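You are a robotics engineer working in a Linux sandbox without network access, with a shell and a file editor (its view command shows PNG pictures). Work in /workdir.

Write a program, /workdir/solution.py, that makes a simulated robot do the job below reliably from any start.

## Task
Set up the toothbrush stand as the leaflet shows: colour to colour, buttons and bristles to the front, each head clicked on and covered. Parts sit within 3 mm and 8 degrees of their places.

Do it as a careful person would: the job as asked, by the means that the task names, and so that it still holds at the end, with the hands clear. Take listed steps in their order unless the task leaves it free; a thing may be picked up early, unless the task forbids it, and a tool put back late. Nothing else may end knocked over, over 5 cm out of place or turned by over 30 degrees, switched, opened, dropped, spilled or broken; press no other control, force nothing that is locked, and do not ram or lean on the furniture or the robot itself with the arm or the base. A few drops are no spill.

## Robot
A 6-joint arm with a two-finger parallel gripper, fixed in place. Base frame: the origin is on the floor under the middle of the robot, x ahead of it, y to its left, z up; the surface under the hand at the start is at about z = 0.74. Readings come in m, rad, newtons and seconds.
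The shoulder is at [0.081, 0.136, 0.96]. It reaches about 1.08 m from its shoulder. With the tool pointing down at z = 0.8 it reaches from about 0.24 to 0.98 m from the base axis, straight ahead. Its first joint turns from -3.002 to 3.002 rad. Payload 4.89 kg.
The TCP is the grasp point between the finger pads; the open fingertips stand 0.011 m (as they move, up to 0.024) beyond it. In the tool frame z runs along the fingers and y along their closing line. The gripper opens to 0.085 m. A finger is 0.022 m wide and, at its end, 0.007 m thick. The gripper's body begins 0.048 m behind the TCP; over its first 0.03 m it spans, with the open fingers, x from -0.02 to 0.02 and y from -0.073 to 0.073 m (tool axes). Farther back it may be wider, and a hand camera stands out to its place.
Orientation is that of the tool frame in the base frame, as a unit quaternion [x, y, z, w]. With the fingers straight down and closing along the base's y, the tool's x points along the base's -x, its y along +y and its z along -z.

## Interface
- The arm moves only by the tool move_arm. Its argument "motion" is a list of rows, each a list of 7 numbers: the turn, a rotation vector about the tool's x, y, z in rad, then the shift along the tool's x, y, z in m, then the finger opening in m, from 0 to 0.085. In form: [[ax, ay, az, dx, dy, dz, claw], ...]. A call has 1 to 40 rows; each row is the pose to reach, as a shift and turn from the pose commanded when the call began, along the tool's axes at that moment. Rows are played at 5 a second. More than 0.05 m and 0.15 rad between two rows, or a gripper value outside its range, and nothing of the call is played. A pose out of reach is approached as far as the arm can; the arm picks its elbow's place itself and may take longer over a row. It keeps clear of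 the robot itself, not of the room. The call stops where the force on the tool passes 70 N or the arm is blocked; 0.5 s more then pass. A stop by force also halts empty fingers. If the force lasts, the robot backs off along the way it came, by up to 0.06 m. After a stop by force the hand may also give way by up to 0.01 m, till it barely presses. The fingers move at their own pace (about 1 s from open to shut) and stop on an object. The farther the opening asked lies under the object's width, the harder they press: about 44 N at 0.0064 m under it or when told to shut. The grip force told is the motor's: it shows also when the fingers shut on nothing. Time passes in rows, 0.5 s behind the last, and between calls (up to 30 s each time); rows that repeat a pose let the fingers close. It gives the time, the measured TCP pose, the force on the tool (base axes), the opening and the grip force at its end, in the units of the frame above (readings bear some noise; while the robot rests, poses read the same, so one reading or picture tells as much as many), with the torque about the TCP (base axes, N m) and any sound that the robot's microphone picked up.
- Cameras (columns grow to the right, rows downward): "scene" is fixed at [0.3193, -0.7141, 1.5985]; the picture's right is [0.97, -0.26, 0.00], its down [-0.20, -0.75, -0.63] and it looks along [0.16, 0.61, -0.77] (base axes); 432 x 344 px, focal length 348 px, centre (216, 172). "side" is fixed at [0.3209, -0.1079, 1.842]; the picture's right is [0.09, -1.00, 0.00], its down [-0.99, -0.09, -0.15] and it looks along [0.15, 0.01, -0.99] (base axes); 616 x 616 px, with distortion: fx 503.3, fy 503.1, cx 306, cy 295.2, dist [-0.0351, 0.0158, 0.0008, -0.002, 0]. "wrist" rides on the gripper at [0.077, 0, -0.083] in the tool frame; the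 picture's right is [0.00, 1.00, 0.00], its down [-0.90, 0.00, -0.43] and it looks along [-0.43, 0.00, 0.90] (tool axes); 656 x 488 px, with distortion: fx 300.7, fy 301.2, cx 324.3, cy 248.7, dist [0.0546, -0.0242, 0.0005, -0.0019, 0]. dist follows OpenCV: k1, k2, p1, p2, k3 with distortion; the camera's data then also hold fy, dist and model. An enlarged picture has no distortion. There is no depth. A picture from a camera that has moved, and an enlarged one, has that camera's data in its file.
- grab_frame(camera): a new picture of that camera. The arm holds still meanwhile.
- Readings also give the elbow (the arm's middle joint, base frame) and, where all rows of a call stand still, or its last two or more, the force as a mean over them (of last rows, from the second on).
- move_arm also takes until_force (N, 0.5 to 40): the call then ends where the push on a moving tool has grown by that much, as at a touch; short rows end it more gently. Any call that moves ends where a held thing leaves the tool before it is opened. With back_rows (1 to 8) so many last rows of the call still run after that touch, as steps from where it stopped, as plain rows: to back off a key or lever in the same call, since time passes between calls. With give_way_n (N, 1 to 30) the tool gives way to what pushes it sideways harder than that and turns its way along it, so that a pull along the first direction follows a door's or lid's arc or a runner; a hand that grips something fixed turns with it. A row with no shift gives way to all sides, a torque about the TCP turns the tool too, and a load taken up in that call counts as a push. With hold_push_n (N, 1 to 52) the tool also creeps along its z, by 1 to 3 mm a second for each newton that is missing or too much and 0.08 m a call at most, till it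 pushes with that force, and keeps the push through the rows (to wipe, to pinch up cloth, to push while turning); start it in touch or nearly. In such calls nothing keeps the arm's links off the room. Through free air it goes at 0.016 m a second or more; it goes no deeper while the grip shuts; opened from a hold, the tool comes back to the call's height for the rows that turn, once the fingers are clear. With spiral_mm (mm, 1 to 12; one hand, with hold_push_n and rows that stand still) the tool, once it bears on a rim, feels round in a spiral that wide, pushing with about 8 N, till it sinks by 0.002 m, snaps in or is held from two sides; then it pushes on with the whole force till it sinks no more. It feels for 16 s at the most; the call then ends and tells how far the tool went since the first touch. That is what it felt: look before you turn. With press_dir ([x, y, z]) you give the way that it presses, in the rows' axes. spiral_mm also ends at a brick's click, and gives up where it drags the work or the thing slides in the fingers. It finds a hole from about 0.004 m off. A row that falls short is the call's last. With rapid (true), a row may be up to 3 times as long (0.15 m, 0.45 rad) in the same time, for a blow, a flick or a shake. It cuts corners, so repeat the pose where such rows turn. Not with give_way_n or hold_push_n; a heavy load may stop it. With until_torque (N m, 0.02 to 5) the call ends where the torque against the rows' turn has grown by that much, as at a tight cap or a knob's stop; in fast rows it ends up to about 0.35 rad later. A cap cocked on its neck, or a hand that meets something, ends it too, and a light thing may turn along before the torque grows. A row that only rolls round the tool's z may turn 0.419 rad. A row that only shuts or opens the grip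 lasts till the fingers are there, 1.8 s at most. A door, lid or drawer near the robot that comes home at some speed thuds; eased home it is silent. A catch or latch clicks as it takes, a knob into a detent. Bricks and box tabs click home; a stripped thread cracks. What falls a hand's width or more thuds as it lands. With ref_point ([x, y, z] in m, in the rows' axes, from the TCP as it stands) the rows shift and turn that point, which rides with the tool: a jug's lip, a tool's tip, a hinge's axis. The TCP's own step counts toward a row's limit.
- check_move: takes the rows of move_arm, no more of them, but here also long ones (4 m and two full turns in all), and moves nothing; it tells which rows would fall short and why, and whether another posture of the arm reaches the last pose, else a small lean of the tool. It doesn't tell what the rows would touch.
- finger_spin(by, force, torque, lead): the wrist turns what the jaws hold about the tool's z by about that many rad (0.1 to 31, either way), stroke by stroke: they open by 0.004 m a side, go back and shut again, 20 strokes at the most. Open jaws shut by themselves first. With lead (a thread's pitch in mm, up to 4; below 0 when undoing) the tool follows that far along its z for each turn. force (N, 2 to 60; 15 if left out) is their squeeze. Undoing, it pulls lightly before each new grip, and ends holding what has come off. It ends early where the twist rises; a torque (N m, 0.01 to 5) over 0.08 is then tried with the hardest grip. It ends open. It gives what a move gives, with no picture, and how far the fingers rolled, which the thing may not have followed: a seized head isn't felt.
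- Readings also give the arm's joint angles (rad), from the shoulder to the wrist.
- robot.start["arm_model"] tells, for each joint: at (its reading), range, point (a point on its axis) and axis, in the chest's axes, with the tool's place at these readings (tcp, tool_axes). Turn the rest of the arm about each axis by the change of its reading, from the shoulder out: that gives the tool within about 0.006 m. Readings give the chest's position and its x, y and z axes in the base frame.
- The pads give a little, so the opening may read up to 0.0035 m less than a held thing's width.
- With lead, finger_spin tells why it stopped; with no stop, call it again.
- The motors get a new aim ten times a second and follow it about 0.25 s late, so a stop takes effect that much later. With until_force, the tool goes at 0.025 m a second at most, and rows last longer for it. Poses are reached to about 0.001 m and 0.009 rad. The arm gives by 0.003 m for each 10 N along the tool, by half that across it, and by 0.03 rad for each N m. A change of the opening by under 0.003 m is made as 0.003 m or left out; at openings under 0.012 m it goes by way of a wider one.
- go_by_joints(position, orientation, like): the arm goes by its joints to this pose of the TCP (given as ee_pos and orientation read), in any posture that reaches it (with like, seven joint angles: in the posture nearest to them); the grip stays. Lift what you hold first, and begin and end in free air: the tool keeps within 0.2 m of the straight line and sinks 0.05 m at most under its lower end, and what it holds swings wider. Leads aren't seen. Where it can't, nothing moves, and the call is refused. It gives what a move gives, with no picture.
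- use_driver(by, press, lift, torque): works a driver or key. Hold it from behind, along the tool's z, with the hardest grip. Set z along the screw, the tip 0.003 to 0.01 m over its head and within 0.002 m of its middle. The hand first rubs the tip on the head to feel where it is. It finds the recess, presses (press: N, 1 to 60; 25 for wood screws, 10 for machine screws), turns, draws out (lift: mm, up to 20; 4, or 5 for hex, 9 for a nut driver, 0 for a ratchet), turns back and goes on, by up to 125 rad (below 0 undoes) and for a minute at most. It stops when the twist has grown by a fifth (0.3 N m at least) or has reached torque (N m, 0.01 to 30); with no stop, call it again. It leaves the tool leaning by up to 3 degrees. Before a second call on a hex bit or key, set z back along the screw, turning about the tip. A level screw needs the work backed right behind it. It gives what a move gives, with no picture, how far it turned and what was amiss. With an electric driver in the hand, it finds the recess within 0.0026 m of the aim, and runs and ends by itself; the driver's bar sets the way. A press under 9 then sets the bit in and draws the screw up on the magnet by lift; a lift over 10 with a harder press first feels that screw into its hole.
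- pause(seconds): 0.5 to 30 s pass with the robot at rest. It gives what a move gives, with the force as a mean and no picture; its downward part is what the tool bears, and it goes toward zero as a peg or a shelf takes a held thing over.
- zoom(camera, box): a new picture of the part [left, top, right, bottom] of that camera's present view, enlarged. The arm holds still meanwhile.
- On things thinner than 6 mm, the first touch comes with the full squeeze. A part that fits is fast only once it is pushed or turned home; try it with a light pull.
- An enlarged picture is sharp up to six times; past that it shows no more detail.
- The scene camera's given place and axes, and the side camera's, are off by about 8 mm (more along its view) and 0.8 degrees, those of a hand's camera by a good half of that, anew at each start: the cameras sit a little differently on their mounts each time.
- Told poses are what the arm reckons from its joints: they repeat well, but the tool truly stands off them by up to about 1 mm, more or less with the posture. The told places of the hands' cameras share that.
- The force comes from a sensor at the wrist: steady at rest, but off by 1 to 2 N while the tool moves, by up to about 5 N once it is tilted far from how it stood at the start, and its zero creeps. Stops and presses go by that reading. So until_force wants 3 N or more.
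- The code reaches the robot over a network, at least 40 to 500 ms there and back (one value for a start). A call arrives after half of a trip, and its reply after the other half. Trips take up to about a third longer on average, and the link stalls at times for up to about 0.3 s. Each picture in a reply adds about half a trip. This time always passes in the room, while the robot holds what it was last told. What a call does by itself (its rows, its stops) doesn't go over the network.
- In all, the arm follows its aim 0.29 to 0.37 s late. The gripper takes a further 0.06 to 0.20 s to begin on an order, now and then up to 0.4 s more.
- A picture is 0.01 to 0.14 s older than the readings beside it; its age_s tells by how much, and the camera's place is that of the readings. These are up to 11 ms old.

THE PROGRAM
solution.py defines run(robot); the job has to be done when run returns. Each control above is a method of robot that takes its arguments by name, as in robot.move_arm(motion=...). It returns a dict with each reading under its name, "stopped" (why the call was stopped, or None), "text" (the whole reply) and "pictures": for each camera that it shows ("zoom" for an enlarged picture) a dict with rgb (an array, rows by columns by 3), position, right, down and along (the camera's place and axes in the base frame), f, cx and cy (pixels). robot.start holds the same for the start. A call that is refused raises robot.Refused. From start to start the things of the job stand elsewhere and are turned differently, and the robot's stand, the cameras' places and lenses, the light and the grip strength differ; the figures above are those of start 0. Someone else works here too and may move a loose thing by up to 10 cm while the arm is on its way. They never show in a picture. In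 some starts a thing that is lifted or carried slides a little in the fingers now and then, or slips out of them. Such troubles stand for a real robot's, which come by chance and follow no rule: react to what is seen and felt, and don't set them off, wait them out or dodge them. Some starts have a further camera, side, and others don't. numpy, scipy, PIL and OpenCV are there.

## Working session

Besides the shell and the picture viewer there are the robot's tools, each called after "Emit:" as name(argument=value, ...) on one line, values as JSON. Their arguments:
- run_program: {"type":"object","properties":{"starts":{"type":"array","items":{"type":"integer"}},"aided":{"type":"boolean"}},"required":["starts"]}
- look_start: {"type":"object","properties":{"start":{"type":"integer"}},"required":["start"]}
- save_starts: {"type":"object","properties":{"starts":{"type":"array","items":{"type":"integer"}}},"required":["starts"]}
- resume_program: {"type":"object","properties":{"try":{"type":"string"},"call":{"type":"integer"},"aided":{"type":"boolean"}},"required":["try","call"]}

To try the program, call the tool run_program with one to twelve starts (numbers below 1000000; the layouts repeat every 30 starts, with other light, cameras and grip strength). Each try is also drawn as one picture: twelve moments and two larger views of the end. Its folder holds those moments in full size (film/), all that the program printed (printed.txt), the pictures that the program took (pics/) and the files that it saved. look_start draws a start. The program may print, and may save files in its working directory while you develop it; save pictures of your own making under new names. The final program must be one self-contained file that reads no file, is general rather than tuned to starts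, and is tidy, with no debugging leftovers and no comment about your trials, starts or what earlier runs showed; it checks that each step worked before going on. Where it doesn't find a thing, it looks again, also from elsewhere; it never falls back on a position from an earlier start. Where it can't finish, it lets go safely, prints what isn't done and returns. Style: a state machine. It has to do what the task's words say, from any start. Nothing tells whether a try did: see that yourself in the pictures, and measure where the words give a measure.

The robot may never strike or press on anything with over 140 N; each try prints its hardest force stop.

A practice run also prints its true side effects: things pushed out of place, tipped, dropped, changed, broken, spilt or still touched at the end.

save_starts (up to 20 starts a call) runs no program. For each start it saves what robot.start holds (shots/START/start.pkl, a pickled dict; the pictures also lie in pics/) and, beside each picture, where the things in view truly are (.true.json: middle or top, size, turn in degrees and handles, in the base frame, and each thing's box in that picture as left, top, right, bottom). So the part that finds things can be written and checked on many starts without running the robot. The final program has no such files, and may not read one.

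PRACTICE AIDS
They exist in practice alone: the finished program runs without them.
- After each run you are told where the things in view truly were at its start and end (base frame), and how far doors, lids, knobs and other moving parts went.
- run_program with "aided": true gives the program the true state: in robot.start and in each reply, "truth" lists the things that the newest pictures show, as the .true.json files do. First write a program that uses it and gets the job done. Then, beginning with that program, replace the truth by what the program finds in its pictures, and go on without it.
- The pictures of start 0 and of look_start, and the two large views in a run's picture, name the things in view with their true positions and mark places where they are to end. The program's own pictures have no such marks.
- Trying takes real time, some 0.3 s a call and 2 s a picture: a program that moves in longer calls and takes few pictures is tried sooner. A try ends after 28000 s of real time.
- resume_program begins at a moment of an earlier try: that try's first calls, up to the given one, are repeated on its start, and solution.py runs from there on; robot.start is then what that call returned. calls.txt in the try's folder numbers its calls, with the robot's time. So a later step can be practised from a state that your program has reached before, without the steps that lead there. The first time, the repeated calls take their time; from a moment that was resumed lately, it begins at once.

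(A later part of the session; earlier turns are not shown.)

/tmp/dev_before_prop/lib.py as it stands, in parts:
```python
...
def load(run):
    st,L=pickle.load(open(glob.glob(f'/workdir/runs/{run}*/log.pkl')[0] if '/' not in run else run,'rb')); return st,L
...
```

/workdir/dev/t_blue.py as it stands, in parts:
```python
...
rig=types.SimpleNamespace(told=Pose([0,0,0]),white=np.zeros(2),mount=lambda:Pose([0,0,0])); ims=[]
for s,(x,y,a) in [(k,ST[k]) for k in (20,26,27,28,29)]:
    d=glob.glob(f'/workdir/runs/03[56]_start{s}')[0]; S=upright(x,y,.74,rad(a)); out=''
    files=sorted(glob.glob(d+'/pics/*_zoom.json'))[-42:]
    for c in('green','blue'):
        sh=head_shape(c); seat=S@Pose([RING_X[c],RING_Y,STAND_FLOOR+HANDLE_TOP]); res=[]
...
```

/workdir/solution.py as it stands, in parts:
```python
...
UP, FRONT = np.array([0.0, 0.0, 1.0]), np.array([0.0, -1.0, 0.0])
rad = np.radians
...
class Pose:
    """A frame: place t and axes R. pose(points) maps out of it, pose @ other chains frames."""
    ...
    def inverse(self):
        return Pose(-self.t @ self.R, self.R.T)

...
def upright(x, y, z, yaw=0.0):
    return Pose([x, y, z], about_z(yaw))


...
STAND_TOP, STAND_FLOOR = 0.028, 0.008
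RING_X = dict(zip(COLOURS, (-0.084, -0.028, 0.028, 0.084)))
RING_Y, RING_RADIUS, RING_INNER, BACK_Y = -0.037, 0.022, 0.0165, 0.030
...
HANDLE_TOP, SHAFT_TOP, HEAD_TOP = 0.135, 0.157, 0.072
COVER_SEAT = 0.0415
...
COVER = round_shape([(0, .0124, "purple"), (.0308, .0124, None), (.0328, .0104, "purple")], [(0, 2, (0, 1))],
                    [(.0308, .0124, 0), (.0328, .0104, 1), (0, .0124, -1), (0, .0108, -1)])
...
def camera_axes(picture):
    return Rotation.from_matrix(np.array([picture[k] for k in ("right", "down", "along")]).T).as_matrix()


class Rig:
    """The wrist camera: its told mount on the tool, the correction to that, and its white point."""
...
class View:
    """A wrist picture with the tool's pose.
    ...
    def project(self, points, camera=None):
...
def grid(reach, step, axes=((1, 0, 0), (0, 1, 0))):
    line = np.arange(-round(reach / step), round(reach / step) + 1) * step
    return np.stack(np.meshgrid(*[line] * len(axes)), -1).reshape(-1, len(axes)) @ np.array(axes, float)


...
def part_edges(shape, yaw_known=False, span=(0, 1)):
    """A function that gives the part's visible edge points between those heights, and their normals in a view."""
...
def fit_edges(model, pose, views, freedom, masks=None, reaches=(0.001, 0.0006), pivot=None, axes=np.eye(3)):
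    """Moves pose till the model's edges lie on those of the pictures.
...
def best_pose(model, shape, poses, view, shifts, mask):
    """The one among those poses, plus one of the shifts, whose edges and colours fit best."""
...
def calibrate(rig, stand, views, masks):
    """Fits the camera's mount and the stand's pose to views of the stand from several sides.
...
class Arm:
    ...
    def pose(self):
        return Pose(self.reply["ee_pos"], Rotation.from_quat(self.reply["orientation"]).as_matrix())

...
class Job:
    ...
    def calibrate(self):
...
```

```bash
cd /workdir/dev && cat > t_final.py <<'E'
import numpy as np
# stand; handles r,y,g,b (x,y,yaw); covers; heads r,y,g; cups; tube; floss   (mm, degrees)
D={
135:((670,-76,-97),[(643,12,-96),(636,-44,-102),(629,-98,-97),(622,-155,-98)],[(638,-44),(645,12),(630,-99),(624,-155)],[(643,12,-96),(636,-44,-97),(629,-98,-96)],[(710,8),(688,-167)],(703,-55,-97),(697,-105)),
137:((554,45,12),[(479,-9,12),(535,3,12),(589,15,11),(645,25,11)],[(480,-7),(645,27),(535,4),(589,16)],[(479,-9,14),(535,3,13),(589,15,13)],[(634,92),(462,56)],(523,69,-168),(573,79)),
139:((631,-5,-75),[(573,67,-75),(587,12,-76),(602,-41,-74),(617,-96,-76)],[(575,68),(589,12),(619,-96),(604,-42)],[(573,67,-73),(587,12,-74),(602,-41,-73)],[(637,88),(683,-82)],(653,27,-74),(667,-22)),
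150:((543,-132,-102),[(525,-42,-100),(513,-97,-102),(502,-151,-102),(490,-206,-103)],[(526,-42),(503,-151),(514,-97),(492,-206)],[(525,-42,-100),(513,-97,-102),(502,-151,-102)],[(555,-224),(591,-52)],(579,-113,-101),(568,-163)),
152:((601,-35,147),[(692,-50,147),(645,-19,147),(599,11,149),(552,42,144)],[(691,-51),(644,-20),(598,9),(551,40)],[(692,-50,147),(645,-19,148),(599,11,148)],[(659,-109),(511,-12)],(606,-74,-33),(564,-47)),
154:((697,-121,-86),[(654,-40,-85),(658,-95,-87),(661,-151,-86),(666,-207,-87)],[(656,-40),(663,-152),(659,-94),(667,-206)],[(654,-40,-85),(658,-95,-85),(661,-151,-84)],[(721,-31),(732,-206)],(725,-94,94),(728,-143)),
147:((657,-105,-80),[(606,-29,-80),(616,-84,-81),(625,-139,-80),(635,-194,-81)],[(608,-28),(627,-139),(617,-84),(636,-194)],[(606,-28,-79),(616,-84,-78),(626,-139,-78)],[(702,-186),(672,-13)],(682,-75,-80),(692,-124)),
148:((581,-3,-108),[(571,88,-107),(554,35,-108),(537,-18,-107),(520,-71,-107)],[(555,35),(572,88),(538,-19),(522,-72)],[(571,88,-108),(554,35,-107),(537,-18,-108)],[(583,-96),(636,72)],(617,11,-108),(602,-36)),
156:((559,10,-100),[(537,100,-101),(527,45,-100),(517,-10,-100),(507,-66,-103)],[(539,100),(528,45),(519,-11),(509,-66)],[(537,99,-99),(527,45,-99),(517,-10,-100)],[(604,91),(572,-81)],(593,30,-100),(584,-20)),
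158:((621,-38,-86),[(578,43,-85),(581,-13,-86),(586,-69,-87),(590,-125,-87)],[(583,-13),(588,-68),(579,43),(592,-125)],[(578,43,-83),(581,-13,-85),(586,-69,-85)],[(644,52),(657,-124)],(649,-10,-85),(653,-61)),
160:((644,-10,-87),[(601,71,-86),(605,16,-86),(608,-40,-87),(611,-96,-86)],[(603,71),(607,16),(610,-40),(613,-95)],[(601,71,-86),(605,16,-87),(608,-40,-86)],[(668,80),(679,-96)],(672,17,-86),(675,-34)),
162:((639,0,-91),[(604,85,-92),(603,28,-91),(601,-28,-90),(601,-83,-92)],[(605,84),(604,28),(603,-28),(602,-84)],[(604,85,-90),(603,28,-91),(601,-27,-91)],[(671,87),(668,-89)],(670,24,-92),(669,-27)),
164:((727,-137,-90),[(690,-54,-89),(690,-109,-90),(691,-165,-91),(691,-222,-87)],[(691,-54),(692,-110),(693,-165),(693,-222)],[(690,-54,-88),(690,-109,-89),(691,-165,-87)],[(758,-225),(757,-49)],(758,-112,-89),(757,-163))}
if __name__=='__main__':
  w=lambda a,p=360:abs((a+p/2)%p-p/2); X=(-84,-28,28,84)
  for s,(S,H,C,B,U,T,F) in D.items():
    a=np.radians(S[2]); R=np.array([[np.cos(a),-np.sin(a)],[np.sin(a),np.cos(a)]])
    d=lambda p,x,y:np.hypot(*(np.array(p[:2])-S[:2]-R@[x,y]))
    print(s,'handles %.1f mm %d°'%(max(d(p,x,-37) for p,x in zip(H,X)),max(w(p[2]-S[2]) for p in H)),
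      '| heads %.1f mm %d°'%(max(d(p,x,-37) for p,x in zip(B,X)),max(w(p[2]-S[2]) for p in B)),
      '| covers %.1f (stand) %.1f (handle)'%(max(min(d(p,x,-37) for p in C) for x in X),max(min(np.hypot(p[0]-h[0],p[1]-h[1]) for p in C) for h in H)),
      '| cups %.1f'%max(min(d(p,x,30) for p in U) for x in(-88,88)),'| tube %.1f %d°'%(d(T,-25,30),w(T[2]-S[2],180)),'| floss %.1f'%d(F,25,30))
E
python3 t_final.py
sed -e "s/^ST=.*/from t_final import D; ST={k:(v[0][0]\/1000,v[0][1]\/1000,v[0][2]) for k,v in D.items()}/" -e "s/for k in (20,26,27,28,29)/for k in ST/" -e "s/03\[56\]_start/03[89]_start/" -e "s/for c in('green','blue')/for c in('green','blue')/" t_blue.py > t_blue2.py && timeout 550 python3 t_blue2.py
```

```text
135 handles 1.5 mm 5° | heads 1.5 mm 1° | covers 1.5 (stand) 2.0 (handle) | cups 1.1 | tube 0.2 0° | floss 0.6
137 handles 1.7 mm 1° | heads 0.7 mm 2° | covers 1.7 (stand) 2.2 (handle) | cups 0.7 | tube 0.3 0° | floss 1.0
139 handles 1.1 mm 1° | heads 1.1 mm 2° | covers 2.1 (stand) 2.2 (handle) | cups 0.3 | tube 0.5 1° | floss 0.8
150 handles 1.2 mm 2° | heads 1.2 mm 2° | covers 2.7 (stand) 2.0 (handle) | cups 1.0 | tube 1.7 1° | floss 0.9
152 handles 1.4 mm 3° | heads 1.4 mm 1° | covers 2.3 (stand) 2.2 (handle) | cups 1.1 | tube 0.4 0° | floss 0.5
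154 handles 1.2 mm 1° | heads 1.2 mm 2° | covers 1.9 (stand) 2.2 (handle) | cups 1.3 | tube 0.2 0° | floss 1.1
147 handles 0.4 mm 1° | heads 0.7 mm 2° | covers 2.1 (stand) 2.2 (handle) | cups 0.7 | tube 0.3 0° | floss 1.2
148 handles 0.8 mm 1° | heads 0.8 mm 1° | covers 2.2 (stand) 2.2 (handle) | cups 0.9 | tube 0.6 0° | floss 0.2
156 handles 1.3 mm 3° | heads 1.3 mm 1° | covers 2.0 (stand) 2.2 (handle) | cups 1.5 | tube 0.6 0° | floss 0.3
158 handles 1.2 mm 1° | heads 1.2 mm 3° | covers 2.1 (stand) 2.2 (handle) | cups 0.8 | tube 1.0 1° | floss 0.4
160 handles 1.9 mm 1° | heads 1.9 mm 1° | covers 1.8 (stand) 2.2 (handle) | cups 1.5 | tube 0.8 1° | floss 0.7
162 handles 0.8 mm 1° | heads 0.8 mm 1° | covers 1.7 (stand) 2.0 (handle) | cups 0.7 | tube 0.7 1° | floss 1.5
164 handles 1.4 mm 3° | heads 1.0 mm 3° | covers 3.2 (stand) 2.2 (handle) | cups 1.0 | tube 1.0 1° | floss 1.0
135  | green pic 307 facing 1.0 fit 0.89 yaw-stand +1.4 clear 1.0 | blue pic 332 facing 1.0 fit 0.91 yaw-stand +0.9 clear 1.6
137  | green pic 295 facing 1.0 fit 0.88 yaw-stand +0.2 clear 0.6 | blue pic 323 facing 1.0 fit 0.91 yaw-stand +5.4 clear 1.1
139  | green pic 285 facing 1.0 fit 0.94 yaw-stand +0.5 clear 1.0 | blue pic 314 facing 1.0 fit 0.94 yaw-stand +1.3 clear 1.6
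150  | green pic 289 facing 1.0 fit 0.93 yaw-stand +0.4 clear 1.0 | blue pic 318 facing 1.0 fit 0.91 yaw-stand +0.2 clear 1.6
152  | green pic 298 facing 1.0 fit 0.85 yaw-stand +1.5 clear 1.0 | blue pic 327 facing 1.0 fit 0.91 yaw-stand -0.1 clear 1.6
154  | green pic 384 facing 1.0 fit 0.83 yaw-stand +3.6 clear 1.0 | blue pic 340 facing 1.0 fit 0.94 yaw-stand +1.7 clear 1.7
147  | green pic 284 facing 1.0 fit 0.93 yaw-stand +2.7 clear 1.0 | blue pic 315 facing 1.0 fit 0.95 yaw-stand +1.3 clear 1.7
148  | green pic 317 facing 1.0 fit 0.90 yaw-stand +0.8 clear 1.0 | blue pic 344 facing 1.0 fit 0.94 yaw-stand +1.5 clear 1.7
156  | green pic 291 facing 1.0 fit 0.92 yaw-stand +0.6 clear 1.0 | blue pic 316 facing 1.0 fit 0.91 yaw-stand +0.7 clear 1.6
158  | green pic 290 facing 1.0 fit 0.91 yaw-stand +2.1 clear 1.1 | blue pic 319 facing 1.0 fit 0.84 yaw-stand +3.1 clear 1.7
160  | green pic 372 facing 1.0 fit 0.85 yaw-stand +1.5 clear 0.7 | blue pic 330 facing 1.0 fit 0.91 yaw-stand +0.6 clear 1.3
162  | green pic 366 facing 0.8 fit 0.72 yaw-stand -1.2 clear 1.0 | blue pic 315 facing 1.0 fit 0.94 yaw-stand -0.3 clear 1.7
164  | green pic 289 facing 1.0 fit 0.92 yaw-stand +4.0 clear 1.0 | blue pic 317 facing 1.0 fit 0.92 yaw-stand +2.8 clear 1.6
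```

```bash
cd /workdir && python3 - <<'E'
import glob,cv2,numpy as np
rows=[]
for s in (156,162):
    d=f'runs/039_start{s}'
    calls=[l.split() for l in open(d+'/calls.txt')]
    pc=[(int(c[0]),c[3]) for c in calls if c[3] in('zoom','grab_frame')]
    own=[f for f in sorted(glob.glob(d+'/pics/*.png')) if int(f.split('/')[-1][:3])>0]
    kinds=''.join(k[0] for _,k in pc); i=kinds.index('g'*7,30)
    j=i+len(kinds[i:])-len(kinds[i:].lstrip('g'))
    print(s,kinds[i-6:j+4],[pc[k][0] for k in (i-2,i-1,j-1,j)])
    ims=[]
    for k in (i-2,i-1,j-1,j):
        im=cv2.resize(cv2.imread(own[k]),(328,244),interpolation=cv2.INTER_AREA); cv2.putText(im,f'{s}:{pc[k][0]}',(5,20),0,.6,(0,0,255),2); ims.append(im)
    rows.append(np.hstack(ims))
cv2.imwrite('/tmp/m_grasp.png',np.vstack(rows))
E
```

```text
156 zzzzgzggggggggzzzz [294, 295, 317, 318]
162 zzzzgzggggggggzzzz [277, 278, 300, 301]
```

View /tmp/m.png

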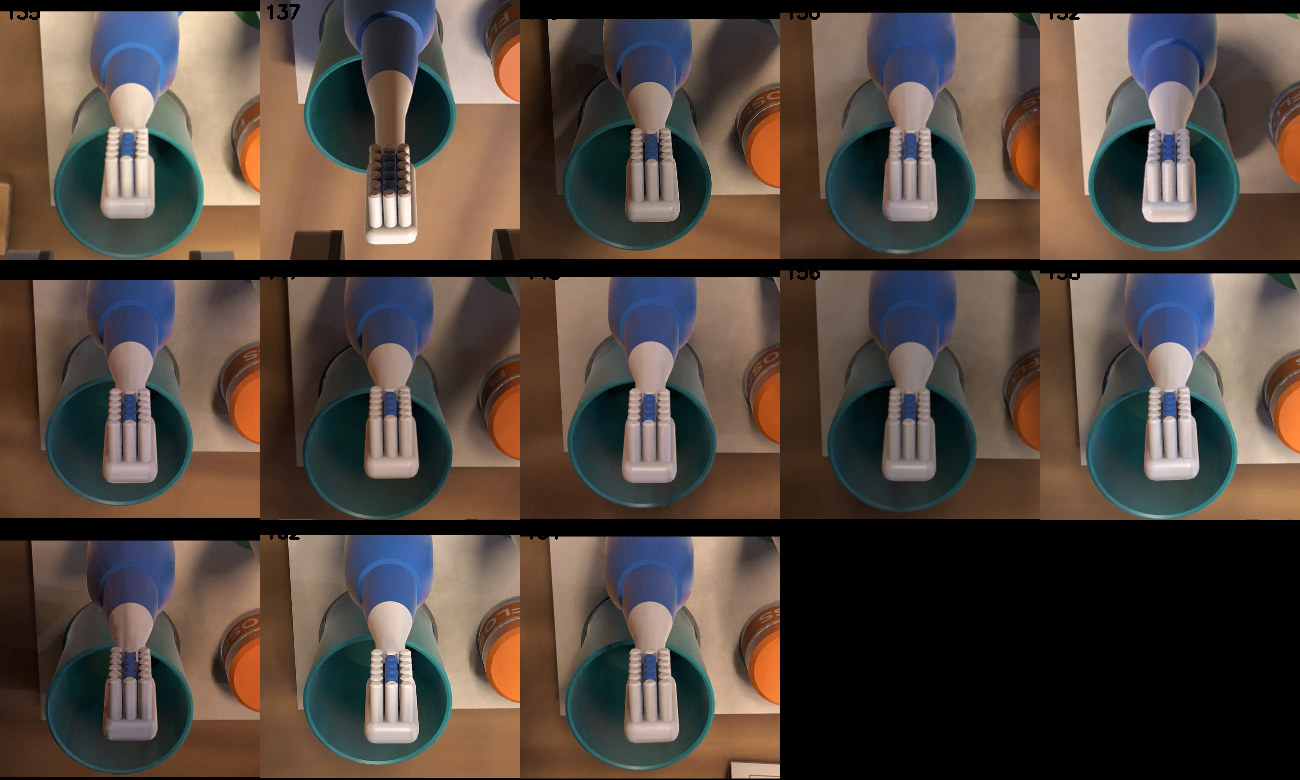

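View /tmp/m_grasp.png

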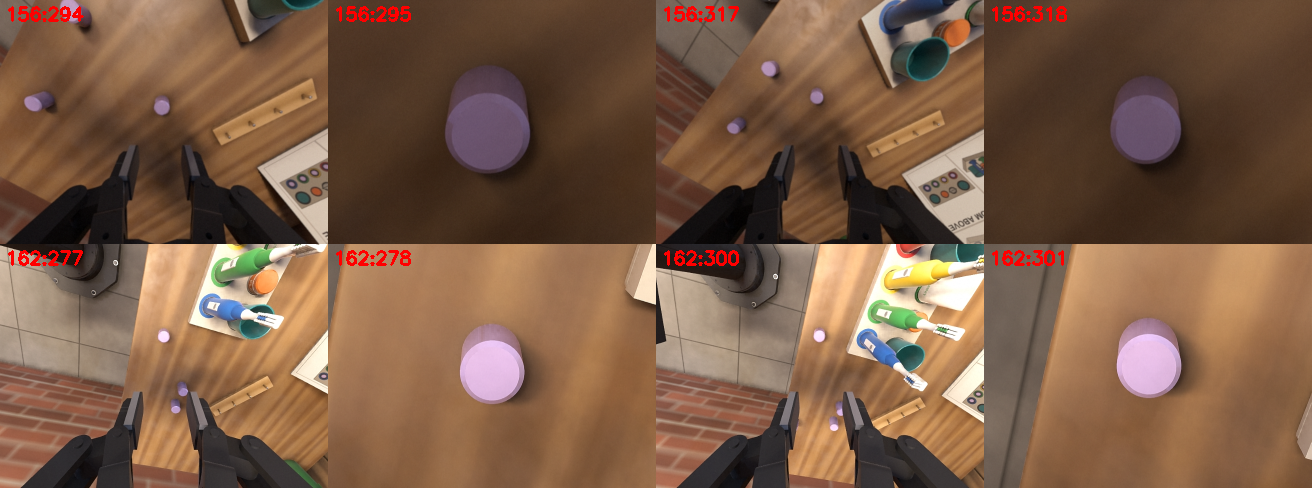

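```bash
cd /workdir/dev && cat > t_164.py <<'E'
from lib import *
import lib,json
from t_final import D
st,_=load('037_start50')
for s in (164,150):
    d=glob.glob(f'/workdir/runs/03[89]_start{s}')[0]; rig=Rig(st); x,y,a=D[s][0]; S=upright(x/1000,y/1000,.74,rad(a))
    def V(f):
        P=json.load(open(f)); P['rgb']=cv2.imread(f[:-4]+'png')[...,::-1].copy()
        if 'dist' in P: P['dist']=np.array(P['dist'])
        return View(P,(Pose(P['position'],camera_axes(P))@rig.told.inverse()).t,.085,rig)
    fs=[f for f in sorted(glob.glob(d+'/pics/*.json')) if not f.split('/')[-1].startswith('000')]
    kinds=''.join('z' if 'zoom' in f else 'g' for f in fs); end=kinds.index('gzzz',9)
    close=[V(f) for f,k in zip(fs[:end],kinds) if k=='z']
    S,mis=calibrate(rig,S,close,[v.free for v in close])
    n=len(kinds)-len(kinds.rstrip('g')); views=[V(f) for f in fs[-n:]]
    print(s,len(close),'views, stand',(S.t*1000).round(1),np.degrees(S.yaw).round(2),'misfit mm',round(mis*1000,2),'; end views',n)
    m=part_edges(COVER); zs=[V(f) for f,k in list(zip(fs,kinds))[-45:] if k=='z']
    for c,rx in RING_X.items():
        p0=S@Pose([rx,RING_Y+.0015,STAND_FLOOR+HANDLE_TOP+COVER_SEAT]); out=[]
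        f=fit_edges(m,p0,views,[.002,.002,0,.05,.05,0],None,(.002,.001,.0006),p0(COVER.height*UP))
        o=(S.inverse()(f.pose(COVER.middle))[:2]-[rx,RING_Y])*1000; out.append('end views %s r %.1f share %.2f'%(o.round(1),np.hypot(*o),f.share))
        for v in zs:
            uv=v.project(p0(COVER.middle))
            if np.abs(uv-v.size/2).max()>60: continue
            f=fit_edges(m,best_pose(m,COVER,[p0],v,grid(.003,.0007),v.free),[v],[.002,.002,0,.1,.1,0],pivot=p0(COVER.height*UP))
            if f.share>.7:
                o=(S.inverse()(f.pose(COVER.middle))[:2]-[rx,RING_Y])*1000; out.append('close %s r %.1f lean %.1f share %.2f'%(o.round(1),np.hypot(*o),np.degrees(f.pose.lean),f.share))
        print('  ',c,' | '.join(out))
E
timeout 500 python3 t_164.py; cd ..; md5sum solution.py /tmp/final_v2.py; grep -c "dbg\|truth\|pickle" solution.py
```

```text
164 8 views, stand [ 727.7 -138.7  740.1] -89.38 misfit mm 0.14 ; end views 3
   red end views [0.3 1.4] r 1.4 share 0.70 | close [0.5 2. ] r 2.0 lean 0.2 share 0.92
   yellow end views [-0.3  2. ] r 2.0 share 0.59 | close [0.1 2.5] r 2.5 lean 0.6 share 0.97
   green end views [-0.5  2.3] r 2.3 share 0.63 | close [-0.5  2.2] r 2.3 lean 0.7 share 0.94
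   blue end views [-0.1  1.8] r 1.8 share 0.65 | close [0.5 1.5] r 1.6 lean 2.8 share 0.89
150 8 views, stand [ 543.  -131.   739.7] -101.75 misfit mm 0.16 ; end views 3
   red end views [0.2 1.8] r 1.8 share 0.44
   yellow end views [-0.1  1.6] r 1.6 share 0.63 | close [0.2 1.8] r 1.8 lean 2.6 share 0.93
   green end views [-1.1  2. ] r 2.2 share 0.62 | close [-0.7  2. ] r 2.1 lean 0.4 share 0.97
   blue end views [-0.7  1.8] r 1.9 share 0.65 | close [-0.3  1.6] r 1.6 lean 0.1 share 0.88
db0aade5ebee27ee406ae8855b097559  solution.py
db0aade5ebee27ee406ae8855b097559  /tmp/final_v2.py
0
```

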